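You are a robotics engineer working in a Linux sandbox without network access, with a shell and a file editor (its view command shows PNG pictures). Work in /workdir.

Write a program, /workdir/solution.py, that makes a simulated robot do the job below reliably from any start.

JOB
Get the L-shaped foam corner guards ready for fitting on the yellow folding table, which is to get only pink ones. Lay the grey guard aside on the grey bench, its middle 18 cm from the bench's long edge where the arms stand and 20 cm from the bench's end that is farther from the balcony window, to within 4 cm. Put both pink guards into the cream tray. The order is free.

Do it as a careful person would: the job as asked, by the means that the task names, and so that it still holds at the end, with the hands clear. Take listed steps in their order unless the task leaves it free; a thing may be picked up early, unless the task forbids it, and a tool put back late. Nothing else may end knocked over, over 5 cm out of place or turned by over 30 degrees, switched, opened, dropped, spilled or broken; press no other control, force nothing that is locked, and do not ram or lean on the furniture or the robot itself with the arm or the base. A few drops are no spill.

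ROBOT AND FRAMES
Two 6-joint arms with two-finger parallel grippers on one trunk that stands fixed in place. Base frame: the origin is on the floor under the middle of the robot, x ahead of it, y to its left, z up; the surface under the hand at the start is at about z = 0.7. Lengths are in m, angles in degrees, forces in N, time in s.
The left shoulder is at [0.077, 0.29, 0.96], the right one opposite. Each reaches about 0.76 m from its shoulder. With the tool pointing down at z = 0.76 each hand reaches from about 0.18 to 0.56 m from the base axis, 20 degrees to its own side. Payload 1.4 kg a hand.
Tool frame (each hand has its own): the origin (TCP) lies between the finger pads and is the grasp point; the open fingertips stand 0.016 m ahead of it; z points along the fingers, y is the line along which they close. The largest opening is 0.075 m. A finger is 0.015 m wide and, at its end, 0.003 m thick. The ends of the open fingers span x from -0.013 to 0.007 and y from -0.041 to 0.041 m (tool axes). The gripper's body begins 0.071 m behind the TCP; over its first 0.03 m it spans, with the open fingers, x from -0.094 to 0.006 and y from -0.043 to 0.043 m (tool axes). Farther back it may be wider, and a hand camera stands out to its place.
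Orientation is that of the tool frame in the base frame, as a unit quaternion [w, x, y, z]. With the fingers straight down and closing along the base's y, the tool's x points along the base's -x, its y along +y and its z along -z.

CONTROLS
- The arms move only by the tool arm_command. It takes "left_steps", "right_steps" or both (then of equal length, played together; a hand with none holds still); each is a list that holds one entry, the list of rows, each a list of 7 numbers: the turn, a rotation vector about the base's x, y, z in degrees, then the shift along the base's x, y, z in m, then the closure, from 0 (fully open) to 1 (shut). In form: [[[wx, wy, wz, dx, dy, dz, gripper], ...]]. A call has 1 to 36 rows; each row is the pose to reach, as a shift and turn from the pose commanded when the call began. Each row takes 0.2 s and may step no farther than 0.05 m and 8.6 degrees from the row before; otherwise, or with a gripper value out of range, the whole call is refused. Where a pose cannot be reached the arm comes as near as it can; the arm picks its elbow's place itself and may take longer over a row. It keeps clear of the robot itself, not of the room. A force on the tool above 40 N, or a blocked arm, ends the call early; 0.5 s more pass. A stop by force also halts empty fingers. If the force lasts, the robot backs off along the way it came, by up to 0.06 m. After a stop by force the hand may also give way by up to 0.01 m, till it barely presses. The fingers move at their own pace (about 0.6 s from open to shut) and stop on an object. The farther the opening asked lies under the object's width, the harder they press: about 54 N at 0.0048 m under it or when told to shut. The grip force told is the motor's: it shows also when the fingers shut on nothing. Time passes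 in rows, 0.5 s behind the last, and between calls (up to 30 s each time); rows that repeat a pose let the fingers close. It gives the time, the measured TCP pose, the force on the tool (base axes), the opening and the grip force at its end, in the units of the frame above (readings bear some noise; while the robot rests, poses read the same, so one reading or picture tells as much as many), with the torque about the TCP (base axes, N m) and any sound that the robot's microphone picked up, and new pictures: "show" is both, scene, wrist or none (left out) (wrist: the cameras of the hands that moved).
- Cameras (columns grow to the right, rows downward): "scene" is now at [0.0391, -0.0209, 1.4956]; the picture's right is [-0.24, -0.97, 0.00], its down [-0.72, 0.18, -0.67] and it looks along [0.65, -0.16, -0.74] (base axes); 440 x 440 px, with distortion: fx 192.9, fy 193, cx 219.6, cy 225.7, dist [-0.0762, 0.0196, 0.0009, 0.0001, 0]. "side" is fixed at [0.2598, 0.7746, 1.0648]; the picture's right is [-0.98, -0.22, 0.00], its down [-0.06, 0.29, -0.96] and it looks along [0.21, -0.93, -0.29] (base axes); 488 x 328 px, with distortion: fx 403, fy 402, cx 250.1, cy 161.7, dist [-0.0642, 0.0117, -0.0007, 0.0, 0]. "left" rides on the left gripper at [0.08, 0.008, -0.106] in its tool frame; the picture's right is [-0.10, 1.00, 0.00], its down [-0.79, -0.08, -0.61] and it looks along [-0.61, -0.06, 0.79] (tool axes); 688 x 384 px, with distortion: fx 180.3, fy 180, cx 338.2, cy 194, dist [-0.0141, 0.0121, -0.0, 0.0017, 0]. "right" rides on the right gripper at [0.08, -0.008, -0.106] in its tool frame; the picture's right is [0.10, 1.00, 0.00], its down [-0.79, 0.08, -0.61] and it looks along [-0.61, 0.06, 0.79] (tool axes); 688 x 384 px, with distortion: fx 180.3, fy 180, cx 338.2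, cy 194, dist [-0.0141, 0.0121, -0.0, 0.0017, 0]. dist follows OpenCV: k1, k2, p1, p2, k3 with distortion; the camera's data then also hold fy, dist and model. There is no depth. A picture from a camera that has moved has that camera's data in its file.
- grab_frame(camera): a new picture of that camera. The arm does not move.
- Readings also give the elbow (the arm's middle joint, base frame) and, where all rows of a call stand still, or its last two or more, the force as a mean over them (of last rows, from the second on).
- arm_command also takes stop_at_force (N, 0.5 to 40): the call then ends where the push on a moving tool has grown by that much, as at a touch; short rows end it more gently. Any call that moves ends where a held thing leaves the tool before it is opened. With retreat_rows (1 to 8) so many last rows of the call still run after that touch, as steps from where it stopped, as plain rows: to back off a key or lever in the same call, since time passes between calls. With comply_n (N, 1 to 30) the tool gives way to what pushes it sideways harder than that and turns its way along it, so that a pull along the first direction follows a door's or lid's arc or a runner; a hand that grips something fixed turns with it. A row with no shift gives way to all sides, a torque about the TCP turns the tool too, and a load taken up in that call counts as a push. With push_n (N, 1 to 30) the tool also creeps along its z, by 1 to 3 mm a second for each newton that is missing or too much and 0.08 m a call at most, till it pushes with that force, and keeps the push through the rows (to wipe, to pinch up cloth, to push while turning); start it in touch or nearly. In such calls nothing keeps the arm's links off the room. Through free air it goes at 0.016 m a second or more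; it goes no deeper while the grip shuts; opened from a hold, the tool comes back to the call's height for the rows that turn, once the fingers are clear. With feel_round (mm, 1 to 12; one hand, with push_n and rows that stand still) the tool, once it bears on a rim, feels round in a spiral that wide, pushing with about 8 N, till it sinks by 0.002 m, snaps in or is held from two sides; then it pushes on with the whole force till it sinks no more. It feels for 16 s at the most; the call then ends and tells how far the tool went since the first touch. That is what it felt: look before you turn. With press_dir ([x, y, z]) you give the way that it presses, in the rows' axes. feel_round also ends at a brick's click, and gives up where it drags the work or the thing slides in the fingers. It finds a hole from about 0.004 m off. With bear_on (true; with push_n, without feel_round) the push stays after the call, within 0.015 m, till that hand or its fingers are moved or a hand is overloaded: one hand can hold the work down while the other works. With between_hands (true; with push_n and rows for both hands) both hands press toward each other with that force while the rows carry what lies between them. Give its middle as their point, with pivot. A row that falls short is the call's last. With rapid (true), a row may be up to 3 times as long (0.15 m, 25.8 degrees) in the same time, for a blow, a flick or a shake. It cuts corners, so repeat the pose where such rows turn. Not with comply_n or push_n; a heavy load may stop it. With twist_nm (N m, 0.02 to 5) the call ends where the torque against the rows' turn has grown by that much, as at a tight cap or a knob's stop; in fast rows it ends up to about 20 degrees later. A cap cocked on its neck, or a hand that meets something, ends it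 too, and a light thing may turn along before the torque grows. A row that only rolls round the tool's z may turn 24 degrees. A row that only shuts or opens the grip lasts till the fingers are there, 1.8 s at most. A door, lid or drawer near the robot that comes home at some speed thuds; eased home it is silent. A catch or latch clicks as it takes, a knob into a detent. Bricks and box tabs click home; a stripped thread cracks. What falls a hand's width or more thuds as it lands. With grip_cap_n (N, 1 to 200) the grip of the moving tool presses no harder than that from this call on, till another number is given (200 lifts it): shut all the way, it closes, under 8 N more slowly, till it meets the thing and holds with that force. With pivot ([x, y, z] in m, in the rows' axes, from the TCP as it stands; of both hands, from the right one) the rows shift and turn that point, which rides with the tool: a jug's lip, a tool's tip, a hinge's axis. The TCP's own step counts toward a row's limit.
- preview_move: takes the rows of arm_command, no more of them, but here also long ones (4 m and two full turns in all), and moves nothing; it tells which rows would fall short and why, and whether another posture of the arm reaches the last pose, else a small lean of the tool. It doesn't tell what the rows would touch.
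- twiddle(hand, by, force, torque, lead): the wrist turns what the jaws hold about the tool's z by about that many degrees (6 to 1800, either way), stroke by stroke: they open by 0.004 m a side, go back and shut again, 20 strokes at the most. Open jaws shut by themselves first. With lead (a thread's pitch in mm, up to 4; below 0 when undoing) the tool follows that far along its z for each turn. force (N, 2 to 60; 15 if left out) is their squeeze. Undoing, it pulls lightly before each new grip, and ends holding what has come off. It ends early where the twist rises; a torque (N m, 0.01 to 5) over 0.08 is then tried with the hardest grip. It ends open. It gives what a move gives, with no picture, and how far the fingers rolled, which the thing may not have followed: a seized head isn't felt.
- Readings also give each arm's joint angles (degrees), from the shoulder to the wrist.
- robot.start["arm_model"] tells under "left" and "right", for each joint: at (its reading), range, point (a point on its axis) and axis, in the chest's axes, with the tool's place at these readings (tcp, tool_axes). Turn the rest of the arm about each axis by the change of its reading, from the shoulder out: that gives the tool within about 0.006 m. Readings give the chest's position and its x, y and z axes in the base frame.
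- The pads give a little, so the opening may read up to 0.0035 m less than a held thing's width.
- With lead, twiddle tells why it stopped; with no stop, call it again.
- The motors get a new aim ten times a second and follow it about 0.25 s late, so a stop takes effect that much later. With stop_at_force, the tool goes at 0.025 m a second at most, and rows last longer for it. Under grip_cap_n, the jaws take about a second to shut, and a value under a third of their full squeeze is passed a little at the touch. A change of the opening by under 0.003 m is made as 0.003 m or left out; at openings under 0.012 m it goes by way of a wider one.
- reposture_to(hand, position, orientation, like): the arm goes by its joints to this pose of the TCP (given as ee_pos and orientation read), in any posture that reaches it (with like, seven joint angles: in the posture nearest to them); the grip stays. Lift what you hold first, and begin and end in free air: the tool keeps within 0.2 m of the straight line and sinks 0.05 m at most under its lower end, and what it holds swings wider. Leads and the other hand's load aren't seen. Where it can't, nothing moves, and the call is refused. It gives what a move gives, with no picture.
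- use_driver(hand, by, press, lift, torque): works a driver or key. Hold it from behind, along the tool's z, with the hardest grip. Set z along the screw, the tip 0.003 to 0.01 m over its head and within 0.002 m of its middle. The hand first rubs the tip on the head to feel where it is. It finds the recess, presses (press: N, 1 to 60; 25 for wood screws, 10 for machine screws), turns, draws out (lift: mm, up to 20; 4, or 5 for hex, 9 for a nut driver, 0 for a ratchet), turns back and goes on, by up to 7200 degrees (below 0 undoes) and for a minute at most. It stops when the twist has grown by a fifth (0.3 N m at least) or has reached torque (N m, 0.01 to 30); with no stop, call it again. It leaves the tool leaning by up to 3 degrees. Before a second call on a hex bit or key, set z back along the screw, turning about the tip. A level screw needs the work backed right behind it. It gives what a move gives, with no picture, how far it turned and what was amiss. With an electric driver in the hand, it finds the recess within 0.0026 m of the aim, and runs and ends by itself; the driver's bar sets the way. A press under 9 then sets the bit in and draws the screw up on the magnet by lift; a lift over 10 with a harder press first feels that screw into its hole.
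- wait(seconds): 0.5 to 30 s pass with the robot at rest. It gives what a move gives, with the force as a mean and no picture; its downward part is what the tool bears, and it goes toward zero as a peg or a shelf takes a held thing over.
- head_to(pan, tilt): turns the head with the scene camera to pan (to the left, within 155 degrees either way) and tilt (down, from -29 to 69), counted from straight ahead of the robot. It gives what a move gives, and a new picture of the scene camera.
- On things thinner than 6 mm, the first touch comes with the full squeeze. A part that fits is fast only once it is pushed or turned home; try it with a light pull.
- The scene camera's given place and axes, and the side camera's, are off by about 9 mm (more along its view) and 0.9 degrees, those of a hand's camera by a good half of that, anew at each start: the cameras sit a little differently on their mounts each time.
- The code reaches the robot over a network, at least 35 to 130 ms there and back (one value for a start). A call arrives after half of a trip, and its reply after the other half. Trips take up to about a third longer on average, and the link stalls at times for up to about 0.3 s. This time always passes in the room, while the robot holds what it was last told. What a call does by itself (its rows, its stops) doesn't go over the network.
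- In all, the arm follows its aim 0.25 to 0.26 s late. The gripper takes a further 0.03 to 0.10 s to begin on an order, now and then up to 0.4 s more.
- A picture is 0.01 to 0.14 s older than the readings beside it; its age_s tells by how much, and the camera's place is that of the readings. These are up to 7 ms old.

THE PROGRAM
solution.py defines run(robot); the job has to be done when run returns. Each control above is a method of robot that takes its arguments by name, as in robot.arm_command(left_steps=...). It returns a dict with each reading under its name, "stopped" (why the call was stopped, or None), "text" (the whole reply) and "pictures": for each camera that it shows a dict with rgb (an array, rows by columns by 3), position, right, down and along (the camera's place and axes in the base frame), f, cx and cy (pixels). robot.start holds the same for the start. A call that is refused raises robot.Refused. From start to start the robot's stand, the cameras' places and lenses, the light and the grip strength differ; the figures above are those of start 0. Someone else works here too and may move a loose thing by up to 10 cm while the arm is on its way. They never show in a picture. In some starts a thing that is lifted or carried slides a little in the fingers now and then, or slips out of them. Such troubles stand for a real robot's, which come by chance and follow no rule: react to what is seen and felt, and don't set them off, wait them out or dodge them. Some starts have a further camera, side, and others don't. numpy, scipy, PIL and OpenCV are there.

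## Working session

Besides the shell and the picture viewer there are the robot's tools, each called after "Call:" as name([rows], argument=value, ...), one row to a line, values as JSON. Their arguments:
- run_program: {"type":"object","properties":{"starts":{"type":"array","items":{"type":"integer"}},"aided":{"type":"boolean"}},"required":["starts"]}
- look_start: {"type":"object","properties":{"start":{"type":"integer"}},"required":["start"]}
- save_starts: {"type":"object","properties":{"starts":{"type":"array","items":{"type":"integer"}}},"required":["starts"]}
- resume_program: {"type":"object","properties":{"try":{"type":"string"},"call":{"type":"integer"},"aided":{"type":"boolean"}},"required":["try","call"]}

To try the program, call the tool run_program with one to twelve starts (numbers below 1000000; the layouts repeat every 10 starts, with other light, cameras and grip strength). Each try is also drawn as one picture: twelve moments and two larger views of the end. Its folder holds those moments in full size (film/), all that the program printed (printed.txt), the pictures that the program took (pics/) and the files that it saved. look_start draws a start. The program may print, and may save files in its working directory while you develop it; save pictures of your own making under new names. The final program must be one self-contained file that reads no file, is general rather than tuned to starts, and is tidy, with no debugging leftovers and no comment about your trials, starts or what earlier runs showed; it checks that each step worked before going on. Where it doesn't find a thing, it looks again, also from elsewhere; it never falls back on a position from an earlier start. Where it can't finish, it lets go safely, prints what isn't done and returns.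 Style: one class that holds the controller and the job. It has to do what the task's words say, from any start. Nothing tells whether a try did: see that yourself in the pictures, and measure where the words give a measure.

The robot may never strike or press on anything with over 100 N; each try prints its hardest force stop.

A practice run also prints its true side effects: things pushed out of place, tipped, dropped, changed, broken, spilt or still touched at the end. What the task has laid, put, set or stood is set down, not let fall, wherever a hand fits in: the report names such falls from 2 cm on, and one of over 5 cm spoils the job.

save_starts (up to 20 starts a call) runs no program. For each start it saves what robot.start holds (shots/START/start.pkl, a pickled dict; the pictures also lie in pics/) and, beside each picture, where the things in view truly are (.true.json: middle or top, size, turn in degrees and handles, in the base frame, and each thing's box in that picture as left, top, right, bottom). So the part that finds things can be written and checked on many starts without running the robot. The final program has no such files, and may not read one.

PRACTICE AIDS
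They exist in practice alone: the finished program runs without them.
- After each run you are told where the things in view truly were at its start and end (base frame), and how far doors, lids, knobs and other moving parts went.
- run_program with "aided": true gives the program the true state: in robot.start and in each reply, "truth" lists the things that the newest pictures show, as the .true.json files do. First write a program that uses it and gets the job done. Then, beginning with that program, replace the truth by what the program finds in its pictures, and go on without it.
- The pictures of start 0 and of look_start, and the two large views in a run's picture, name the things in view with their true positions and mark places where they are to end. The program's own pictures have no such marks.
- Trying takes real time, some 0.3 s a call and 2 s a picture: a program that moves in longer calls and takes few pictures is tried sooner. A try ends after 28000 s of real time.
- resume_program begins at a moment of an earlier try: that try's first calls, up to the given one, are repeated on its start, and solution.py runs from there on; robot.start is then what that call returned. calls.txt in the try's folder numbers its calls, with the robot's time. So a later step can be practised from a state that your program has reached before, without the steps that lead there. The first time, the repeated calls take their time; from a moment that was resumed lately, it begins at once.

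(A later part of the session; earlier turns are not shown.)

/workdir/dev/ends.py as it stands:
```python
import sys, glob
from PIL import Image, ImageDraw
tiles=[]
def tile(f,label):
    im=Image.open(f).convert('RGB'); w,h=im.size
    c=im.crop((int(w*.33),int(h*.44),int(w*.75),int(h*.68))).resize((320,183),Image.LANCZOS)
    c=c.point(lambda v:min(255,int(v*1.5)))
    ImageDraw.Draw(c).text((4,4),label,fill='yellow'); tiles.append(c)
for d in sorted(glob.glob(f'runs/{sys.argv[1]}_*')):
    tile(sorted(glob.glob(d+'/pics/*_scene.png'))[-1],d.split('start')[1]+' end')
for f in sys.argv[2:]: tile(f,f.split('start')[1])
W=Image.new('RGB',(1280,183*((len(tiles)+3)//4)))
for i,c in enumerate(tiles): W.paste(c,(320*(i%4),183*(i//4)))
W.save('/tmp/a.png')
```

```bash
cd /workdir && sed -n 520,1029p solution.py
```

```text
            view = self.masked(view, ~self.silhouette(view, [part + lifted * UP for part in self.guard_shape], held, 8))
        outline = self.outline(view, self.box_shape(TRAY, RIM), "tray")
        fits = [self.scan(view, guess + [x, y, 0], outline, (0.01, 0.01, 0.04, 0.005, 0.04, 0.04))
                for x in (0, -0.055, 0.055) for y in (0, -0.055, 0.055)]
        quality, pose, _ = fits[0]
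        rival = max((fit[0] for fit in fits if self.apart(fit[1], pose) > 0.02), default=0)
        return pose if quality > max(0.6, rival) and self.apart(pose, guess) < 0.03 else None

    # Reach

    @staticmethod
    def arm_geometry(start, hand):
        model = start["arm_model"][hand]
        point, axis = np.array(model["point"]) + start["chest position"], np.array(model["axis"])
        wrist = point[5] + axis[5] * ((point[6] - point[5]) @ axis[5])
        fore, link = point[4] - point[3], wrist - point[4]
        bend = np.arccos(fore @ link / np.linalg.norm(fore) / np.linalg.norm(link))
        return dict(
            base=np.r_[point[0, :2], point[1, 2]], shoulder=np.linalg.norm(point[1, :2] - point[0, :2]),
            upper=np.linalg.norm(point[3] - point[1]), fore=np.linalg.norm(fore), link=np.linalg.norm(link),
            wrist=np.array(model["tool_axes"]) @ (wrist - start["chest position"] - model["tcp"]),
            bend=bend + np.radians(model["range"][4][1] - model["at"][4]), roll=np.radians(model["range"][6][1]))

    @staticmethod
    def tool_axes(heading, lean):
        heading, lean = np.broadcast_arrays(heading, np.radians(lean))
        ahead = np.stack([np.cos(heading), np.sin(heading), np.zeros(heading.shape)], -1)
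        c, s = np.cos(lean)[..., None], np.sin(lean)[..., None]
        return np.stack([-c * ahead - s * UP, np.cross(UP, ahead), s * ahead - c * UP], -1)

    def grip_pose(self, pose, grip, lift=0):
        _, leg, flip, lean = grip
        xy = self.to_world(pose, (GRIP_AT * [1, leg])[None])[..., 0, :]
        place = np.concatenate([xy, np.full(xy.shape[:-1] + (1,), TOP + GRIP_HEIGHT + lift)], -1)
        return place, self.tool_axes(pose[..., 2] + leg * np.pi / 4 + flip * np.pi, lean)

    def reach_margin(self, hand, place, axes):
        """How far, in metres or their like, the arm stays from its full stretch and its wrist's limits."""
        arm = self.arms[hand]
        wrist = place + axes @ arm["wrist"] - arm["base"]
        radius = np.linalg.norm(wrist[..., :2], axis=-1)
        out = wrist * [1, 1, 0] / radius[..., None]
        pitch = np.arctan2(axes[..., 2, 2], (axes[..., 2] * out).sum(-1))
        ahead = radius - arm["shoulder"] - arm["link"] * np.cos(pitch)
        rise = wrist[..., 2] - arm["link"] * np.sin(pitch)
        span = np.hypot(ahead, rise)
        corner = np.arccos(np.clip((span ** 2 + arm["fore"] ** 2 - arm["upper"] ** 2) / (2 * span * arm["fore"]), -1, 1))
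        bend = np.arctan2(rise, ahead) - corner - pitch
        side = np.cross(UP, out)
        roll = np.arctan2((axes[..., 0] * side).sum(-1), (axes[..., 1] * side).sum(-1))
        return np.minimum.reduce([arm["upper"] + arm["fore"] - 0.006 - span, span - 0.2,
                                  0.15 * (arm["bend"] - bend), 0.1 * (arm["roll"] - np.abs(roll))])

    def grip_margin(self, pose, grip):
        return np.minimum(*[self.reach_margin(grip[0], *self.grip_pose(pose, grip, lift)) for lift in (0, CARRY)])

    # Planning

    def clearance(self, poses, points, others):
        spots = self.to_world(poses, points)
        gaps = [self.wall_distance(self.tray, poses, spots)] + [self.guard_distance(other, spots) for other in others]
        return np.minimum.reduce(gaps).min(-1)

    def pose_grid(self, frame, xs, ys, turns=24):
        grid = np.stack(np.meshgrid(xs, ys, np.arange(turns) * 2 * np.pi / turns), -1).reshape(-1, 3)
        return np.c_[self.to_world(frame, grid[:, :2]), grid[:, 2] + frame[2]]

    def tray_spots(self, others):
        """Free poses in the tray and their merit; the first guard keeps to one side to leave room."""
        poses = self.pose_grid(self.tray, np.arange(-0.045, 0.046, 0.005), np.arange(-0.055, 0.056, 0.005))
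        room = self.clearance(poses, self.guard_outline, others)
        keep = (self.box_distance(self.tray, TRAY, self.to_world(poses, self.guard_outline)).max(-1) < 0) & (room > 0.004)
        first = not any(self.in_tray(other) for other in others)
        merit = 4 * np.minimum(room, 0.015) + (0.6 * self.apart(poses, self.tray) if first else np.minimum(room, 0.03))
        return poses[keep], merit[keep]

    def open_room(self, poses, others):
        """How far a guard at these poses keeps from the other guards and outside the tray."""
        outside = self.box_distance(self.tray, TRAY, self.to_world(poses, self.guard_outline)).min(-1)
        return np.minimum(self.clearance(poses, self.guard_outline, others), outside)

    def bench_room(self, poses, others):
        inside = -self.box_distance(self.bench, BENCH, self.to_world(poses, self.guard_outline)).max(-1)
        return np.minimum(self.open_room(poses, others), inside - 0.015)

    def relay_spots(self, guard, others):
        poses = self.pose_grid(self.bench, np.arange(-0.09, 0.091, 0.015), np.arange(-0.5, 0.5, 0.02), 12)
        room = self.bench_room(poses, others)
        return poses[room > 0.005], (np.minimum(room, 0.04) - 0.02 * self.apart(poses, guard))[room > 0.005]

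    def aside_spots(self, others):
        offsets = np.arange(-0.025, 0.026, 0.005)
        poses = self.pose_grid(self.aside(), offsets, offsets)
        room, miss = self.bench_room(poses, others), self.apart(poses, self.aside())
        keep = (room > 0.005) & (miss < ASIDE_TOLERANCE - 0.002)
        return poses[keep], 2 * (np.minimum(room, 0.015) - miss)[keep]

    def finger_marks(self, grip, gap, depth=1.0):
        """Where the fingers stand round a guard, in its frame, with this share of their tapered ends let down."""
        place, axes = self.grip_pose(np.zeros(3), grip)
        finger = np.vstack([FINGERTIP[:3], FINGERTIP[:3] + depth * (FINGERTIP[3:] - FINGERTIP[:3])]) + [0, gap / 2, 0]
        return (place + np.vstack([finger, finger * [1, -1, 1]]) @ axes.T)[:, :2]

    def ease(self, poses, grip, gap, others):
        """Merit of a grip at these poses: reach to spare and room for the fingers."""
        room = self.clearance(poses, self.finger_marks(grip, gap), others)
        reach = self.grip_margin(poses, grip)
        return np.where(reach > 0, np.minimum(reach, 0.025) + 2 * np.minimum(room, 0.015), -np.inf)

    def grip_cost(self, grip):
        return LEAN_COST[grip[3]] + 0.005 * grip[2] + 0.02 * self.failed[1:].count(grip[:2])

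    def pick_ease(self, poses, grip, others):
        return self.ease(poses, grip, PICK_OPEN, others) - self.grip_cost(grip)

    def best_spot(self, spots, grip, guard, others):
        poses, merit = spots
        if not len(poses):
            return -np.inf, None
        turn = self.turned(poses, guard)
        score = np.where(turn < 1.9, merit + self.ease(poses, grip, DROP_OPEN, others) - 0.004 * turn, -np.inf)
        return score.max(), poses[score.argmax()]

    def best_move(self, guard, spots, grips, others):
        """The best way to set a guard on one of the spots with a single grip, as (merit, grip, spot)."""
        moves = [(-np.inf, None, None)]
        for grip in grips:
            ease = self.pick_ease(guard, grip, others)
            if np.isfinite(ease):
                passable = self.grip_margin(self.between(guard, spots[0], 0.5), grip) > -0.004
                merit, spot = self.best_spot([part[passable] for part in spots], grip, guard, others)
                moves.append((ease + merit, grip, spot))
        return max(moves, key=lambda move: move[0])

    def plan(self, guard, spots, others):
        """A grip and where to set the guard down: on one of the spots, or on the way there for a better grip."""
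        direct = self.best_move(guard, spots, self.grips, others)
        poses, merit = self.relay_spots(guard, others)
        onward = np.max([self.pick_ease(poses, grip, others) + self.best_spot(spots, grip, guard, others)[0] for grip in self.grips], 0)
        if direct[0] < onward.max() - 0.035:
            better = onward > direct[0] + 0.02
            relay = self.best_move(guard, (poses[better], (onward + merit)[better]), self.grips, others)
            if np.isfinite(relay[0]):
                return relay[1:]
        return direct[1:]

    def plan_slide(self):
        """For a displaced tray: its home, a grip, and a free stretch of its wall, given as the pose of a guard. Else None."""
        home = self.tray_home()
        if home is None or len(self.failed) >= PATIENCE:
            return None
        sides = zip(self.tray + np.arange(4)[:, None] * [0, 0, np.pi / 2], np.tile(TRAY[::-1], 2) / 2)
        starts = np.array([self.held_at(place, frame[2]) for frame, out in sides
                           for place in self.to_world(frame, np.linspace([-0.05, out], [0.05, out], 11))])
        ends = self.moved_along(starts, self.tray, home)
        options = []
        for grip in (grip for grip in self.grips if grip[1] == 1):
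            marks = self.to_world(starts, self.finger_marks(grip, DROP_OPEN))
            room = np.minimum.reduce([np.full(len(starts), 0.02)] + [self.guard_distance(guard, marks).min(-1) for guard in self.guards()])
            reach = np.minimum(self.grip_margin(starts, grip), self.grip_margin(ends, grip))
            merit = np.where((reach > 0) & (room > 0.004), np.minimum(reach, 0.025) + 2 * room - self.grip_cost(grip), -np.inf)
            options.append((merit.max(), grip, starts[merit.argmax()]))
        merit, grip, start = max(options, key=lambda option: option[0])
        return (home, grip, start) if np.isfinite(merit) else None

    def route(self, guard, spot, others):
        """The two halves of a carry, as lists of (pose, lift).

        The guard goes high only to pass the rim or another guard, so that elsewhere a slip is no long fall.
        """
        poses = self.between(guard, spot, np.linspace(0, 1, 60)[:, None])
        tight = np.flatnonzero(self.open_room(poses, others) < 0.018)
        if not len(tight):
            return [(guard, CARRY_LOW)], [(spot, CARRY_LOW)]
        first, last = poses[tight[[0, -1]]]
        before = [(guard, CARRY_LOW), (first, CARRY_LOW)] if tight[0] > 0 else []
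        after = [(last, CARRY_LOW), (spot, CARRY_LOW)] if tight[-1] < len(poses) - 1 else []
        return before + [(first, CARRY)], [(last, CARRY)] + after

    # Motion

    def tool(self, hand):
        w, x, y, z = self.reading[hand + "_orientation"]
        return np.array(self.reading[hand + "_ee_pos"]), Rotation.from_quat([x, y, z, w]).as_matrix()

    def heading(self, hand, place, axes):
        """The tool's heading, within half a turn of its arm's, as the wrist cannot roll right round."""
        x, y, _ = place - self.arms[hand]["base"]
        return np.unwrap([np.arctan2(y, x), np.arctan2(-axes[0, 1], axes[1, 1])])[1]

    def move(self, hand, path, step, **options):
        """Go through the (place, axes) of path in steps of this length; False if the move was stopped or fell short."""
        stops = [self.aim[hand]]
        for place, axes in path:
            start, facing = stops[-1]
            turn = Rotation.from_matrix(axes @ facing.T).as_rotvec()
            if abs(self.heading(hand, start, facing) + turn[2] - self.heading(hand, place, axes)) > np.pi:
                turn *= 1 - 2 * np.pi / np.linalg.norm(turn)
            count = int(np.ceil(max(1, np.linalg.norm(place - start) / step, np.degrees(np.linalg.norm(turn)) / 7)))
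            stops += [(start + share * (place - start), Rotation.from_rotvec(share * turn).as_matrix() @ facing)
                      for share in np.arange(1, count) / count] + [(place, axes)]
        return all(self.send(hand, stops[first:first + 25], **options) for first in range(1, len(stops), 25))

    def send(self, hand, stops, **options):
        origin, facing = self.aim[hand]
        rows = [[*Rotation.from_matrix(axes @ facing.T).as_rotvec(degrees=True), *(place - origin), 1 - self.gap[hand] / FULL_OPEN]
                for place, axes in stops + stops[-1:]]
        self.reading = self.robot.arm_command(**{hand + "_steps": [np.array(rows).tolist()]}, **options)
        arrived = not self.reading["stopped"] and "out of reach" not in self.reading["text"]
        self.aim[hand] = stops[-1] if arrived else self.tool(hand)
        return arrived

    def settle(self, hand, place, axes, step=0.015, **options):
        """Move so that the measured tool, which trails its command, comes to the place."""
        return self.move(hand, [(place + self.aim[hand][0] - self.tool(hand)[0], axes)], step, **options)

    def set_gap(self, hand, gap, **options):
        self.gap[hand] = gap
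        self.move(hand, [self.aim[hand]] * 2, 1, **options)

    def park(self, hand):
        """Go straight up from among the things, opening wide over the rim so that none stays wedged, then to the robot's side."""
        side = 1 if hand == "left" else -1
        home = np.array([0.22, side * 0.55, TOP + 0.25])
        place, axes = self.aim[hand]
        if np.linalg.norm(place - home) < 0.01:
            return
        path = [(home, self.tool_axes(side * np.radians(55), 15))]
        if place[2] < TOP + 0.09:
            clear = np.r_[place[:2], max(place[2], TOP + 0.07)], axes
            self.move(hand, [clear], 0.02)
            self.gap[hand] = PICK_OPEN
            self.move(hand, [clear] * 3 + [(np.r_[place[:2], TOP + 0.1], axes)], 0.02)
        if place[2] < TOP + 0.13:
            path.insert(0, (np.r_[place[:2] + 0.12 * (self.arms[hand]["base"] - place)[:2], TOP + 0.14], axes))
        self.move(hand, path, 0.045)

    # The job

    def holding(self, hand):
        lost = "left the tool" in (self.reading["stopped"] or "")
        return self.gap[hand] == 0 and not lost and HELD[0] < self.reading[hand + "_opening"] < HELD[1]

    def let_go(self, hand, gap):
        self.set_gap(hand, gap)
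        if self.reading[hand + "_opening"] < gap - 0.006:
            self.set_gap(hand, gap)

    def hover(self, guard, grip):
        """Bring the open hand over a guard and take a picture."""
        hand = grip[0]
        if hand not in self.mount:
            self.calibrate(hand)
        self.gap[hand] = PICK_OPEN
        place, axes = self.grip_pose(guard, grip)
        back = (self.arms[hand]["base"] - place) * [1, 1, 0]
        back /= np.linalg.norm(back)
        return (self.move(hand, [(place + 0.12 * UP + 0.05 * back, axes)], 0.045)
                and self.move(hand, [(place + 0.08 * UP + 0.02 * back, axes)], 0.03, show="wrist"))

    def close_in(self, kind, guard, grip, others):
        """Come down over a guard, looking twice. Gives what sight_guard gives, or None if it is not where expected."""
        hand = grip[0]
        seen = self.sight_guard(hand, kind, guard, 0.018, others)
        if seen is None:
            return None
        pose, rise = seen
        offset = self.head_offset + (pose - guard) * [1, 1, 0]
        if np.linalg.norm(offset) < 0.045:
            self.head_offset = offset
        if self.apart(pose, guard) > (0.045 if self.failed else 0.025) or self.turned(pose, guard) > 0.6:
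            return None
        if self.grip_margin(pose, grip) < -0.004 or not self.settle(hand, *self.grip_pose(pose, grip, 0.038 + rise), show="wrist"):
            return None
        seen = self.sight_guard(hand, kind, pose, 0.006, others, (pose - guard) * [1, 1, 0])
        return seen if seen is not None and self.apart(seen[0], pose) < 0.015 else None

    def line_up(self, pose, grip, rise):
        """Come down to just over the rim in short steps, which take up the joints' friction; True if right above the grip."""
        for _ in range(3):
            for lift in (0.05, 0.04, 0.03, 0.02, 0.012, 0.004):
                place, axes = self.grip_pose(pose, grip, rise + OVER_RIM + lift)
                if not self.settle(grip[0], place, axes):
                    return False
            if self.apart(self.tool(grip[0])[0], place) < 0.0025:
                return True
        return False

    def pick(self, pose, grip, rise):
        """Lower the hand, correct its place once, and close it; it shuts fully only on something as thick as a guard."""
        hand = grip[0]
        place, axes = self.grip_pose(pose, grip, rise)
        for overshoot in (0, 0.003):
            free = self.settle(hand, place + overshoot * UP, axes)
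            miss = np.linalg.norm(self.tool(hand)[0] - place)
            if not (free and 0.004 < miss < 0.013):
                break
        if free and miss < 0.01:
            self.set_gap(hand, PINCH, grip_cap_n=GRIP_FORCE)
            if PINCH + 0.003 < self.reading[hand + "_opening"] < HELD[1]:
                self.gap[hand] = 0
            else:
                self.let_go(hand, PICK_OPEN)
        return self.holding(hand)

    def carry(self, way, grip, rise, shift=0, **options):
        """Take a guard through the (pose, lift) of way; True if it arrives in the fingers."""
        path = [self.grip_pose(pose + shift, grip, rise + lift) for pose, lift in way]
        return self.holding(grip[0]) and self.move(grip[0], path, 0.025, **options) and self.holding(grip[0])

    def set_down(self, pose, grip, rise):
        """Lower the guard in stages and let go; True if it stayed in the fingers all the way down.

        A guard that touches early turns in the fingers, which changes their opening; it is pushed no farther.
        """
        hand = grip[0]
        level = TOP + GRIP_HEIGHT + rise
        for lift in (max(self.tool(hand)[0][2] - level - 0.025, 0), 0, 0):
            if not self.holding(hand):
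                break
            width = self.reading[hand + "_opening"]
            self.settle(hand, *self.grip_pose(pose, grip, lift + rise))
            touched = lift == 0 and abs(self.reading[hand + "_opening"] - width) > 0.003
            if touched or self.tool(hand)[0][2] < level + 0.004:
                break
        arrived = self.holding(hand) and self.tool(hand)[0][2] < level + 0.016
        self.let_go(hand, DROP_OPEN)
        return arrived

    def aim_into_tray(self, hand, spot, shift, others):
        """Where to lower a guard held over its spot in the tray, or None if the tray has to be found anew."""
        tray = self.sight_tray(hand, self.tray + shift, [other + shift for other in others], spot + shift)
        if tray is None:
            return spot + shift if len(self.failed) > 1 else None
        return self.moved_along(spot, self.tray, tray)

    def topple(self, pose, grip):
        """Stroke over a guard that stands on one leg, with the fingertips just higher than it will lie."""
        self.gap[grip[0]] = PINCH
        for distance, lift in ((-0.045, 0.045), (-0.045, 0.02), (-0.045, 0.006), (-0.045, 0), (-0.015, 0), (0.01, 0), (0.035, 0)):
            if not self.settle(grip[0], *self.grip_pose(self.advanced(pose, distance), grip, STROKE + lift)):
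                return

    def lay_flat(self, hand, kind, guess, others):
        """Push a standing guard over where it has room; else move the tilted guard to the open bench."""
        seen = self.sight_leaning(hand, kind, guess, others)
        if seen is None:
            return
        pose, rise, raised = seen
        grips, flat = [grip for grip in self.grips if grip[:2] == (hand, 1)], self.advanced(pose, ROLL * raised)
        in_place = raised > OVER_RIM and self.bench_room(flat, others) > 0
        spots = (flat[None], np.zeros(1)) if in_place else self.relay_spots(pose, others)
        _, grip, spot = self.best_move(pose, spots, grips, others)
        if not (grip and self.hover(pose, grip)):
            return
        if in_place:
            self.topple(pose, grip)
        elif self.settle(hand, *self.grip_pose(pose, grip, 0.038 + rise)) and self.pick(pose, grip, rise):
            foot = self.advanced(spot, -ROLL * raised)
            carried = all(self.carry(half, grip, rise) for half in self.route(pose, foot, others))
            self.set_down(foot if carried else pose, grip, rise - 0.006)

    def pull_clear(self, guard, grip, rise, shift, others):
        """Take a crowded guard by its top, with a fingertip in the gap beside it, and draw it into the open."""
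        marks, steps = self.finger_marks(grip, PICK_OPEN, 0.4), np.linspace(-1, 1, 31)
        entries, ends = (self.pose_grid(guard, span * steps, span * steps, 1) for span in (0.016, 0.03))
        play = max(self.clearance(guard, self.guard_outline, others), -0.005)
        room = np.minimum(self.clearance(entries, marks, others) - play, self.guard_distance(guard, self.to_world(entries, marks)).min(-1))
        best = np.argmax(np.minimum(room, 0.008) - 0.1 * self.apart(entries, guard))
        merit = np.minimum(self.clearance(ends, self.guard_outline, others), 0.025) + self.ease(ends, grip, PICK_OPEN, others)
        merit -= 0.1 * self.apart(ends, guard) + np.maximum(self.box_distance(self.bench, BENCH, ends[:, :2]) + 0.05, 0)
        entry, way = entries[best] + shift, ends[merit.argmax()] - guard
        if room[best] > 0 and self.line_up(entry, grip, rise) and self.pick(entry, grip, rise + SHALLOW):
            for pose, lift in ((entry, 0.012), (entry + way, 0.012), (entry + way, 0.002)):
                if self.holding(grip[0]):
                    self.settle(grip[0], *self.grip_pose(pose, grip, rise + SHALLOW + lift), 0.01)
            self.let_go(grip[0], DROP_OPEN)

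    def transfer(self, kind, guard, grip, spot, others):
        """Move one guard; True if it was set down on the spot. Whatever goes amiss, the hand ends empty."""
        hand = grip[0]
        if not self.hover(guard, grip):
            return False
        look = "grey in tray" if kind == "grey" and self.box_distance(self.tray, TRAY, guard[:2]) < 0.015 else kind
        seen = self.close_in(look, guard, grip, others)
        if seen is None:
            if self.failed:
                self.lay_flat(hand, look, guard, others)
            return False
        pose, rise = seen
        shift, into_tray, target = (pose - guard) * [1, 1, 0], self.in_tray(spot), None
        room = self.clearance(pose - shift, self.finger_marks(grip, PICK_OPEN), others)
        if room < 0.006:
            self.pull_clear(pose - shift, grip, rise, shift, others)
            return False
        if not ((room > 0.012 or self.line_up(pose, grip, rise)) and self.pick(pose, grip, rise)):
            return False
        up, over = self.route(pose - shift, spot, others)
        if self.carry(up, grip, rise, shift) and self.carry(over, grip, rise, shift, show="wrist" if into_tray else "none"):
            target = self.aim_into_tray(hand, spot, shift, others) if into_tray else spot + shift
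        if target is None and self.holding(hand):
            place, axes = self.aim[hand]
            self.move(hand, [(place + DROOP * UP, axes), self.grip_pose(pose, grip, rise + CARRY + DROOP)], 0.025)
        if not self.set_down(pose if target is None else target, grip, rise):
            self.slipped[kind] = others
            self.before_slip = self.before_slip or (self.tray, self.bench)
            return False
        if guard is self.fallen(kind):
            del self.slipped[kind]
        elif kind in self.slipped:
            self.slipped[kind] = [guard if target is None else spot]
        return target is not None

    def slide_tray(self, home, grip, wall):
        """Take the tray by its wall and slide it home."""
        hand = grip[0]
        tray = self.sight_tray(hand, self.tray, self.guards()) if self.hover(wall, grip) else None
        if tray is None:
            return
        start = self.moved_along(wall, self.tray, tray)
        self.gap[hand] = DROP_OPEN
        if all(self.settle(hand, *self.grip_pose(start, grip, lift)) for lift in (0.05, OVER_RIM, 0.004)):
            self.set_gap(hand, 0, grip_cap_n=GRIP_FORCE)
            if WALL_HELD[0] < self.reading[hand + "_opening"] < WALL_HELD[1]:
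                self.settle(hand, *self.grip_pose(start + self.moved_along(wall, self.tray, home) - wall, grip, 0.004), 0.008)
            self.let_go(hand, DROP_OPEN)

    def tray_home(self):
        """Where the tray stood before a slipping guard knocked it out of place, or None if it is in its place."""
        if self.before_slip is None:
            return None
        home = self.moved_along(*self.before_slip, self.bench)
        home[2] += np.round((self.tray[2] - home[2]) / (np.pi / 2)) * np.pi / 2
        return home if self.apart(home, self.tray) > 0.03 or self.turned(home, self.tray) > 0.3 else None

    def guards(self):
        return self.pinks + ([] if self.grey is None else [self.grey])

    def open_moves(self):
        """The guards that are not in their places, as (kind, pose), the next to be moved first."""
        moves = [("pink", pink) for pink in sorted(self.pinks, key=lambda pink: self.apart(pink, self.tray)) if not self.in_tray(pink)]
        if self.grey is not None and self.apart(self.grey, self.aside()) > ASIDE_TOLERANCE:
            moves.insert(0, ("grey", self.grey))
        return moves

    def fallen(self, kind):
        """The guard of this kind that slipped and was not set down anew, or None: the one farthest from where the others lie."""
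        guards = [guard for guard in self.guards() if kind in self.slipped and (guard is self.grey) == (kind == "grey")]
        return max(guards, key=lambda guard: min((self.apart(guard, other) for other in self.slipped[kind]), default=0), default=None)

    def next_move(self):
        """Plan the next move. A guard that slipped is taken up again, wherever it fell, to be set down properly."""
        moves = self.open_moves()
        if len(self.failed) < 2 * PATIENCE:
            fallen = [(kind, guard) for kind in self.slipped if (guard := self.fallen(kind)) is not None]
            moves = fallen + [(kind, guard) for kind, guard in moves if guard is not self.fallen(kind)]
        if len(self.failed) >= PATIENCE:
            moves.reverse()
        for kind, guard in moves:
            others = [other for other in self.guards() if other is not guard]
            grip, spot = self.plan(guard, self.aside_spots(others) if kind == "grey" else self.tray_spots(others), others)
            if grip:
                return kind, guard, grip, spot, others
        return None

    def work(self):
        self.window = self.find_window()
        self.survey()
        for _ in range(ROUNDS):
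            if self.tray is None:
                break
            if move := self.next_move():
                self.failed = [] if self.transfer(*move) else self.failed + [move[2][:2]]
            elif slide := self.plan_slide():
                self.slide_tray(*slide)
                self.failed.append(slide[1][:2])
            else:
                break
            self.survey()

    def give_up(self):
        """Set down what a hand still holds, right below it, and draw the hands back."""
        for hand, (place, axes) in self.aim.items():
            if self.gap[hand] == 0:
                self.move(hand, [(np.r_[place[:2], TOP + GRIP_HEIGHT], axes)], 0.015)
                self.let_go(hand, DROP_OPEN)
            self.park(hand)

    def report(self):
        if self.tray is None:
            print("Not done: the bench or the tray was not found.")
            return
        problems = [f"the {kind} guard at {np.round(guard[:2], 2)} is not in its place" for kind, guard in self.open_moves()]
        problems += ["the grey guard was not found"] * (self.grey is None) + ["a pink guard was not found"] * (2 - len(self.pinks))
        problems += [f"a {kind} guard that slipped was not set down anew" for kind in self.slipped]
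        problems += ["the tray was knocked out of place"] * (self.tray_home() is not None)
        print("Not done: " + "; ".join(problems) + "." if problems else "Done: the grey guard lies aside and both pink guards are in the tray.")

    def run(self):
        try:
            self.work()
        except (self.robot.Refused, ValueError, cv2.error) as error:
            print("Stopped early:", error)
            with suppress(self.robot.Refused):
                self.give_up()
        self.report()


def run(robot):
    GuardSorter(robot).run()
```

Call:
run_program(starts=[950010,951121,952232,953343,954454,955565,956676,957787,958898,959909,961013,962126], aided=false)

```text
start 950010: the program ran to its end; ended at 167 s after 66 calls; force stops 0; side effects: none; picture: runs/081_start950010/film.png
truly, at the start (base frame, m): spare corner guard middle [0.512, -0.08, 0.719], turned -90.0 degrees; grey bench top [0.465, 0.105, 0.7], turned -90.0 degrees; corner guard middle [0.492, 0.12, 0.717], turned -90.0 degrees; guard tray middle [0.49, -0.08, 0.717], turned -90.0 degrees; corner guard middle [0.512, 0.28, 0.717], turned -90.0 degrees
truly, at the end (base frame, m): spare corner guard middle [0.5, -0.301, 0.717], turned -90.0 degrees; grey bench top [0.465, 0.105, 0.7], turned -90.0 degrees; corner guard middle [0.451, -0.036, 0.719], turned -47.0 degrees; guard tray middle [0.49, -0.08, 0.717], turned -90.0 degrees; corner guard middle [0.523, -0.107, 0.719], turned -90.0 degrees
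truly, parts that move: spray bottle trigger turns from 0 (shut) to 20 (open) degrees: -0 at the start, -0 to -0 on the way, -0 at the end; inner table legs turns from 0 (shut) to 60 (open) degrees: -0 at the start, -0 to -0 on the way, -0 at the end
Done: the grey guard lies aside and both pink guards are in the tray.

start 951121: the program ran to its end; ended at 169 s after 66 calls; force stops 0; side effects: none; picture: runs/081_start951121/film.png
truly, at the start (base frame, m): spare corner guard middle [0.562, -0.08, 0.719], turned -90.0 degrees; grey bench top [0.515, 0.105, 0.7], turned -90.0 degrees; corner guard middle [0.542, 0.12, 0.717], turned -90.0 degrees; guard tray middle [0.54, -0.08, 0.717], turned -90.0 degrees; corner guard middle [0.562, 0.28, 0.717], turned -90.0 degrees
truly, at the end (base frame, m): spare corner guard middle [0.547, -0.289, 0.717], turned -88.0 degrees; grey bench top [0.515, 0.105, 0.7], turned -90.0 degrees; corner guard middle [0.498, -0.042, 0.719], turned -133.0 degrees; guard tray middle [0.54, -0.08, 0.717], turned -90.0 degrees; corner guard middle [0.565, -0.101, 0.719], turned -90.0 degrees
truly, parts that move: inner table legs turns from 0 (shut) to 60 (open) degrees: -0 at the start, -0 to -0 on the way, -0 at the end
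Done: the grey guard lies aside and both pink guards are in the tray.

start 952232: the program ran to its end; ended at 238 s after 98 calls; force stops 0; side effects: none; picture: runs/081_start952232/film.png
truly, at the start (base frame, m): spare corner guard middle [0.512, -0.13, 0.719], turned -90.0 degrees; grey bench top [0.465, 0.055, 0.7], turned -90.0 degrees; corner guard middle [0.492, 0.07, 0.717], turned -90.0 degrees; guard tray middle [0.49, -0.13, 0.717], turned -90.0 degrees; corner guard middle [0.512, 0.23, 0.717], turned -90.0 degrees
truly, at the end (base frame, m): spare corner guard middle [0.5, -0.352, 0.717], turned -91.0 degrees; grey bench top [0.465, 0.055, 0.7], turned -90.0 degrees; corner guard middle [0.459, -0.096, 0.719], turned -104.0 degrees; guard tray middle [0.49, -0.13, 0.717], turned -90.0 degrees; corner guard middle [0.526, -0.158, 0.719], turned -89.0 degrees
truly, parts that move: spray bottle trigger turns from 0 (shut) to 20 (open) degrees: -0 at the start, -0 to -0 on the way, -0 at the end; inner table legs turns from 0 (shut) to 60 (open) degrees: -0 at the start, -0 to -0 on the way, -0 at the end
Done: the grey guard lies aside and both pink guards are in the tray.

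start 953343: the program ran to its end; ended at 140 s after 52 calls; force stops 0; side effects: none; picture: runs/081_start953343/film.png
truly, at the start (base frame, m): spare corner guard middle [0.512, -0.08, 0.719], turned -90.0 degrees; grey bench top [0.465, 0.105, 0.7], turned -90.0 degrees; corner guard middle [0.492, 0.12, 0.717], turned -90.0 degrees; guard tray middle [0.49, -0.08, 0.717], turned -90.0 degrees; corner guard middle [0.512, 0.28, 0.717], turned -90.0 degrees
truly, at the end (base frame, m): spare corner guard middle [0.502, -0.29, 0.717], turned -86.0 degrees; grey bench top [0.465, 0.105, 0.7], turned -90.0 degrees; corner guard middle [0.455, -0.038, 0.719], turned -45.0 degrees; guard tray middle [0.489, -0.08, 0.717], turned -90.0 degrees; corner guard middle [0.455, -0.116, 0.719], turned -139.0 degrees
Done: the grey guard lies aside and both pink guards are in the tray.

start 954454: the program ran to its end; ended at 168 s after 67 calls; force stops 0; side effects: none; picture: runs/081_start954454/film.png
truly, at the start (base frame, m): spare corner guard middle [0.562, -0.08, 0.719], turned -90.0 degrees; grey bench top [0.515, 0.105, 0.7], turned -90.0 degrees; corner guard middle [0.542, 0.12, 0.717], turned -90.0 degrees; guard tray middle [0.54, -0.08, 0.717], turned -90.0 degrees; corner guard middle [0.562, 0.28, 0.717], turned -90.0 degrees
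truly, at the end (base frame, m): spare corner guard middle [0.553, -0.301, 0.717], turned -87.0 degrees; grey bench top [0.515, 0.105, 0.7], turned -90.0 degrees; corner guard middle [0.495, -0.043, 0.719], turned -135.0 degrees; guard tray middle [0.54, -0.08, 0.717], turned -90.0 degrees; corner guard middle [0.565, -0.099, 0.719], turned -91.0 degrees
Done: the grey guard lies aside and both pink guards are in the tray.

start 955565: the program ran to its end; ended at 298 s after 123 calls; force stops 0; side effects: none; picture: runs/081_start955565/film.png
truly, at the start (base frame, m): spare corner guard middle [0.512, -0.13, 0.719], turned -90.0 degrees; grey bench top [0.465, 0.055, 0.7], turned -90.0 degrees; corner guard middle [0.492, 0.07, 0.717], turned -90.0 degrees; guard tray middle [0.49, -0.13, 0.717], turned -90.0 degrees; corner guard middle [0.512, 0.23, 0.717], turned -90.0 degrees
truly, at the end (base frame, m): spare corner guard middle [0.496, -0.335, 0.717], turned -85.0 degrees; grey bench top [0.465, 0.055, 0.7], turned -90.0 degrees; corner guard middle [0.457, -0.092, 0.719], turned -105.0 degrees; guard tray middle [0.49, -0.13, 0.717], turned -90.0 degrees; corner guard middle [0.527, -0.153, 0.719], turned -89.0 degrees
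Done: the grey guard lies aside and both pink guards are in the tray.

start 956676: the program ran to its end; ended at 163 s after 66 calls; force stops 0; side effects: none; picture: runs/081_start956676/film.png
truly, at the start (base frame, m): spare corner guard middle [0.512, -0.08, 0.719], turned -90.0 degrees; grey bench top [0.465, 0.105, 0.7], turned -90.0 degrees; corner guard middle [0.492, 0.12, 0.717], turned -90.0 degrees; guard tray middle [0.49, -0.08, 0.717], turned -90.0 degrees; corner guard middle [0.512, 0.28, 0.717], turned -90.0 degrees
truly, at the end (base frame, m): spare corner guard middle [0.504, -0.295, 0.717], turned -85.0 degrees; grey bench top [0.465, 0.105, 0.7], turned -90.0 degrees; corner guard middle [0.452, -0.035, 0.719], turned -44.0 degrees; guard tray middle [0.49, -0.08, 0.717], turned -90.0 degrees; corner guard middle [0.52, -0.104, 0.719], turned -104.0 degrees
truly, parts that move: inner table legs turns from 0 (shut) to 60 (open) degrees: -0 at the start, -0 to -0 on the way, -0 at the end
Done: the grey guard lies aside and both pink guards are in the tray.

start 957787: the program ran to its end; ended at 171 s after 66 calls; force stops 0; side effects: none; picture: runs/081_start957787/film.png
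truly, at the start (base frame, m): spare corner guard middle [0.562, -0.08, 0.719], turned -90.0 degrees; grey bench top [0.515, 0.105, 0.7], turned -90.0 degrees; corner guard middle [0.542, 0.12, 0.717], turned -90.0 degrees; guard tray middle [0.54, -0.08, 0.717], turned -90.0 degrees; corner guard middle [0.562, 0.28, 0.717], turned -90.0 degrees
truly, at the end (base frame, m): spare corner guard middle [0.545, -0.301, 0.717], turned -91.0 degrees; grey bench top [0.515, 0.105, 0.7], turned -90.0 degrees; corner guard middle [0.497, -0.042, 0.719], turned -131.0 degrees; guard tray middle [0.54, -0.08, 0.717], turned -90.0 degrees; corner guard middle [0.561, -0.121, 0.719], turned -54.0 degrees
Done: the grey guard lies aside and both pink guards are in the tray.

start 958898: the program ran to its end; ended at 172 s after 66 calls; force stops 0; side effects: none; picture: runs/081_start958898/film.png
truly, at the start (base frame, m): spare corner guard middle [0.512, -0.13, 0.719], turned -90.0 degrees; grey bench top [0.465, 0.055, 0.7], turned -90.0 degrees; corner guard middle [0.492, 0.07, 0.717], turned -90.0 degrees; guard tray middle [0.49, -0.13, 0.717], turned -90.0 degrees; corner guard middle [0.512, 0.23, 0.717], turned -90.0 degrees
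truly, at the end (base frame, m): spare corner guard middle [0.503, -0.338, 0.717], turned -87.0 degrees; grey bench top [0.465, 0.055, 0.7], turned -90.0 degrees; corner guard middle [0.459, -0.083, 0.719], turned -139.0 degrees; guard tray middle [0.49, -0.13, 0.717], turned -90.0 degrees; corner guard middle [0.517, -0.148, 0.719], turned -91.0 degrees
Done: the grey guard lies aside and both pink guards are in the tray.

start 959909: the program ran to its end; ended at 198 s after 78 calls; force stops 0; side effects: none; picture: runs/081_start959909/film.png
truly, at the start (base frame, m): spare corner guard middle [0.512, -0.13, 0.719], turned -90.0 degrees; grey bench top [0.465, 0.055, 0.7], turned -90.0 degrees; corner guard middle [0.492, 0.07, 0.717], turned -90.0 degrees; guard tray middle [0.49, -0.13, 0.717], turned -90.0 degrees; corner guard middle [0.512, 0.23, 0.717], turned -90.0 degrees
truly, at the end (base frame, m): spare corner guard middle [0.504, -0.343, 0.717], turned -89.0 degrees; grey bench top [0.465, 0.055, 0.7], turned -90.0 degrees; corner guard middle [0.455, -0.092, 0.719], turned -104.0 degrees; guard tray middle [0.489, -0.131, 0.717], turned -90.0 degrees; corner guard middle [0.523, -0.158, 0.719], turned -90.0 degrees
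truly, parts that move: spray bottle trigger turns from 0 (shut) to 20 (open) degrees: -0 at the start, -0 to -0 on the way, -0 at the end; inner table legs turns from 0 (shut) to 60 (open) degrees: -0 at the start, -0 to -0 on the way, -0 at the end
Done: the grey guard lies aside and both pink guards are in the tray.

start 961013: the program ran to its end; ended at 135 s after 52 calls; force stops 0; side effects: none; picture: runs/081_start961013/film.png
truly, at the start (base frame, m): spare corner guard middle [0.512, -0.08, 0.719], turned -90.0 degrees; grey bench top [0.465, 0.105, 0.7], turned -90.0 degrees; corner guard middle [0.492, 0.12, 0.717], turned -90.0 degrees; guard tray middle [0.49, -0.08, 0.717], turned -90.0 degrees; corner guard middle [0.512, 0.28, 0.717], turned -90.0 degrees
truly, at the end (base frame, m): spare corner guard middle [0.495, -0.291, 0.717], turned -87.0 degrees; grey bench top [0.465, 0.105, 0.7], turned -90.0 degrees; corner guard middle [0.452, -0.036, 0.719], turned -44.0 degrees; guard tray middle [0.49, -0.08, 0.717], turned -90.0 degrees; corner guard middle [0.457, -0.117, 0.719], turned -146.0 degrees
truly, parts that move: inner table legs turns from 0 (shut) to 60 (open) degrees: -0 at the start, -0 to -0 on the way, -0 at the end
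Done: the grey guard lies aside and both pink guards are in the tray.

start 962126: the program ran to its end; ended at 166 s after 65 calls; force stops 0; side effects: none; picture: runs/081_start962126/film.png
truly, at the start (base frame, m): spare corner guard middle [0.512, -0.08, 0.719], turned -90.0 degrees; grey bench top [0.465, 0.105, 0.7], turned -90.0 degrees; corner guard middle [0.492, 0.12, 0.717], turned -90.0 degrees; guard tray middle [0.49, -0.08, 0.717], turned -90.0 degrees; corner guard middle [0.512, 0.28, 0.717], turned -90.0 degrees
truly, at the end (base frame, m): spare corner guard middle [0.502, -0.293, 0.717], turned -85.0 degrees; grey bench top [0.465, 0.105, 0.7], turned -90.0 degrees; corner guard middle [0.449, -0.03, 0.719], turned -50.0 degrees; guard tray middle [0.489, -0.08, 0.717], turned -90.0 degrees; corner guard middle [0.522, -0.111, 0.719], turned -88.0 degrees
truly, parts that move: inner table legs turns from 0 (shut) to 60 (open) degrees: -0 at the start, -0 to -0 on the way, -0 at the end
Done: the grey guard lies aside and both pink guards are in the tray.
```

```bash
cd /workdir && ls runs/081_start955565 && for s in 952232 955565 959909; do echo "=== $s"; cut -c1-200 runs/081_start$s/calls.txt | head -130; done | head -330
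```

```text
calls.txt
film
film.png
pics
printed.txt
solution.py
=== 952232
1 2.4 s head_to
2 5.5 s head_to
3 8.6 s arm_command
4 11.2 s arm_command
5 13.2 s head_to
6 21.5 s arm_command
7 24.1 s arm_command
8 25.2 s arm_command
9 27.7 s arm_command
10 30.0 s arm_command
11 31.0 s arm_command
12 35.5 s arm_command
13 37.2 s arm_command
14 38.6 s arm_command
15 39.6 s arm_command
16 41.6 s arm_command
17 45.8 s arm_command
18 46.9 s head_to
19 56.0 s arm_command
20 57.2 s arm_command
21 59.5 s arm_command
22 61.8 s arm_command
23 62.8 s arm_command
24 63.8 s arm_command
25 65.0 s arm_command
26 66.0 s arm_command
27 67.0 s arm_command
28 68.2 s arm_command
29 72.2 s arm_command
30 73.9 s arm_command
31 75.3 s arm_command
32 76.5 s arm_command
33 77.9 s arm_command
34 79.1 s arm_command
35 81.1 s arm_command
36 85.3 s arm_command
37 86.4 s head_to
38 93.5 s arm_command
39 94.7 s arm_command
40 96.9 s arm_command
41 99.0 s arm_command
42 100.0 s arm_command
43 103.9 s arm_command
44 105.9 s arm_command
45 109.1 s arm_command
46 110.3 s arm_command
47 111.3 s arm_command
48 112.7 s arm_command
49 114.1 s arm_command
50 116.1 s arm_command
51 118.7 s arm_command
52 119.7 s head_to
53 131.0 s arm_command
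54 133.6 s arm_command
55 134.8 s arm_command
56 137.2 s arm_command
57 139.4 s arm_command
58 140.4 s arm_command
59 144.2 s arm_command
60 146.2 s arm_command
61 148.2 s arm_command
62 151.8 s arm_command
63 153.4 s arm_command
64 155.0 s arm_command
65 156.4 s arm_command
66 158.4 s arm_command
67 163.1 s arm_command
68 164.2 s head_to
69 171.9 s arm_command
70 173.1 s arm_command
71 175.3 s arm_command
72 177.2 s arm_command
73 178.2 s arm_command
74 182.2 s arm_command
75 183.9 s arm_command
76 186.7 s arm_command
77 187.9 s arm_command
78 188.9 s arm_command
79 189.9 s arm_command
80 191.3 s arm_command
81 192.7 s arm_command
82 194.7 s arm_command
83 197.9 s arm_command
84 199.0 s head_to
85 207.5 s arm_command
86 208.7 s arm_command
87 211.1 s arm_command
88 213.2 s arm_command
89 217.2 s arm_command
90 219.8 s arm_command
91 222.2 s arm_command
92 225.3 s arm_command
93 227.3 s arm_command
94 229.1 s arm_command
95 230.5 s arm_command
96 232.5 s arm_command
97 236.8 s arm_command
98 237.9 s head_to
=== 955565
1 2.4 s head_to
2 5.5 s head_to
3 8.5 s arm_command
4 11.0 s arm_command
5 13.0 s head_to
6 21.1 s arm_command
7 23.6 s arm_command
8 24.8 s arm_command
9 27.2 s arm_command
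10 29.4 s arm_command
11 30.4 s arm_command
12 33.8 s arm_command
13 35.6 s arm_command
14 38.8 s arm_command
15 39.9 s arm_command
16 41.1 s arm_command
17 42.5 s arm_command
18 43.8 s arm_command
19 45.8 s arm_command
20 49.9 s arm_command
21 51.0 s head_to
22 62.5 s arm_command
23 65.0 s arm_command
24 66.2 s arm_command
25 68.6 s arm_command
26 70.6 s arm_command
27 71.6 s arm_command
28 75.7 s arm_command
29 77.8 s arm_command
30 79.6 s arm_command
31 83.9 s arm_command
32 85.0 s arm_command
33 86.8 s arm_command
34 88.2 s arm_command
35 89.5 s arm_command
36 91.5 s arm_command
37 95.6 s arm_command
38 96.7 s head_to
39 107.5 s arm_command
40 108.6 s arm_command
41 110.9 s arm_command
42 113.2 s arm_command
43 114.1 s arm_command
44 118.2 s arm_command
45 120.2 s arm_command
46 122.1 s arm_command
47 125.2 s arm_command
48 126.7 s arm_command
49 128.1 s arm_command
50 129.4 s arm_command
51 131.4 s arm_command
52 135.9 s arm_command
53 137.0 s head_to
54 144.6 s arm_command
55 145.7 s arm_command
56 148.0 s arm_command
57 149.9 s arm_command
58 150.9 s arm_command
59 154.8 s arm_command
60 156.5 s arm_command
61 157.3 s arm_command
62 158.6 s arm_command
63 159.6 s arm_command
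64 161.5 s arm_command
65 164.7 s arm_command
66 165.8 s head_to
67 172.9 s arm_command
68 174.1 s arm_command
69 183.2 s arm_command
70 184.4 s arm_command
71 185.6 s arm_command
72 186.8 s arm_command
73 188.1 s arm_command
74 189.0 s arm_command
75 190.2 s arm_command
76 191.3 s arm_command
77 192.5 s arm_command
78 193.4 s arm_command
79 195.4 s arm_command
80 199.6 s arm_command
81 200.6 s head_to
82 208.8 s arm_command
83 210.0 s arm_command
84 212.2 s arm_command
85 213.9 s arm_command
86 214.8 s arm_command
87 218.7 s arm_command
88 220.5 s arm_command
89 222.4 s arm_command
90 223.6 s arm_command
91 224.5 s arm_command
92 225.9 s arm_command
93 227.2 s arm_command
94 229.4 s arm_command
95 233.6 s arm_command
96 234.6 s head_to
97 242.2 s arm_command
98 243.3 s arm_command
99 245.3 s arm_command
100 247.1 s arm_command
101 248.1 s arm_command
102 252.0 s arm_command
103 255.1 s arm_command
104 256.6 s arm_command
105 257.6 s arm_command
106 259.3 s arm_command
107 263.3 s arm_command
108 264.3 s head_to
109 271.1 s arm_command
110 272.2 s arm_command
111 274.3 s arm_command
112 276.1 s arm_command
113 277.1 s arm_command
114 280.6 s arm_command
115 282.0 s arm_command
116 284.4 s arm_command
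117 287.1 s arm_command
118 288.4 s arm_command
119 289.8 s arm_command
120 291.1 s arm_command
121 293.1 s arm_command
122 297.2 s arm_command
123 298.3 s head_to
=== 959909
1 2.3 s head_to
2 5.5 s head_to
3 8.4 s arm_command
4 11.0 s arm_command
5 13.0 s head_to
6 20.9 s arm_command
7 23.8 s arm_command
8 24.9 s arm_command
9 27.3 s arm_command
10 29.5 s arm_command
11 30.5 s arm_command
12 34.6 s arm_command
13 36.5 s arm_command
14 39.7 s arm_command
15 40.8 s arm_command
16 42.0 s arm_command
17 43.4 s arm_command
18 44.7 s arm_command
19 46.7 s arm_command
20 49.4 s arm_command
21 50.5 s head_to
22 62.3 s arm_command
23 64.7 s arm_command
24 65.8 s arm_command
25 68.2 s arm_command
26 70.3 s arm_command
27 71.3 s arm_command
28 75.3 s arm_command
29 77.8 s arm_command
30 79.8 s arm_command
31 83.7 s arm_command
32 85.2 s arm_command
33 87.0 s arm_command
34 88.3 s arm_command
35 90.3 s arm_command
36 94.8 s arm_command
37 95.9 s head_to
38 103.5 s arm_command
39 104.7 s arm_command
40 106.8 s arm_command
41 109.0 s arm_command
42 110.0 s arm_command
43 114.0 s arm_command
44 115.7 s arm_command
45 117.7 s arm_command
46 118.8 s arm_command
47 120.0 s arm_command
48 121.3 s arm_command
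49 122.7 s arm_command
50 124.6 s arm_command
51 127.8 s arm_command
52 128.8 s head_to
53 137.8 s arm_command
54 138.9 s arm_command
55 141.3 s arm_command
56 143.5 s arm_command
57 147.4 s arm_command
58 149.8 s arm_command
59 151.4 s arm_command
60 152.3 s arm_command
61 154.3 s arm_command
62 158.4 s arm_command
63 159.5 s head_to
64 168.0 s arm_command
65 169.2 s arm_command
66 171.4 s arm_command
67 173.4 s arm_command
68 174.3 s arm_command
69 178.4 s arm_command
70 180.9 s arm_command
71 183.2 s arm_command
72 186.5 s arm_command
73 188.1 s arm_command
74 189.4 s arm_command
75 190.8 s arm_command
76 192.8 s arm_command
77 196.7 s arm_command
78 197.8 s head_to
```

```bash
cd /workdir && ls dev && python dev/ends.py 081
```

```text
brief.sh
core.py
core_pre_v11.py
core_v1.py
core_v2.py
core_v3.py
core_v4.py
core_v5.py
crop.py
ctrl.py
data.py
ends.py
final_v10.py
final_v11.py
final_v12.py
final_v6.py
final_v7.py
final_v9.py
heads.py
kin.py
memory.py
mounts.pkl
o1.txt
o2.txt
out.png
peek.py
probe.py
sheet.py
slide_test.py
staged_v8.py
t1.py
t10.py
t11.py
t12.py
t13.py
t14.py
t15.py
t16.py
t17.py
t18.py
t19.py
t2.py
t20.py
t21.py
t22.py
t23.py
t24.py
t25.py
t25b.py
t26.py
t27.py
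t28.py
t29.py
t3.py
t30.py
t31.py
t32.py
t33.py
t34.py
t35.py
t36.py
t37.py
t38.py
t4.py
t40.py
t41.py
t42.py
t43.py
t44.py
t45.py
t46.py
t47.py
t48.py
t49.py
t5.py
t50.py
t51.py
t52.py
t6.py
t60.py
t61.py
t7.py
t8.py
t9.py
tr.py
track.py
traymoves.py
vis.py
wrap.py
```

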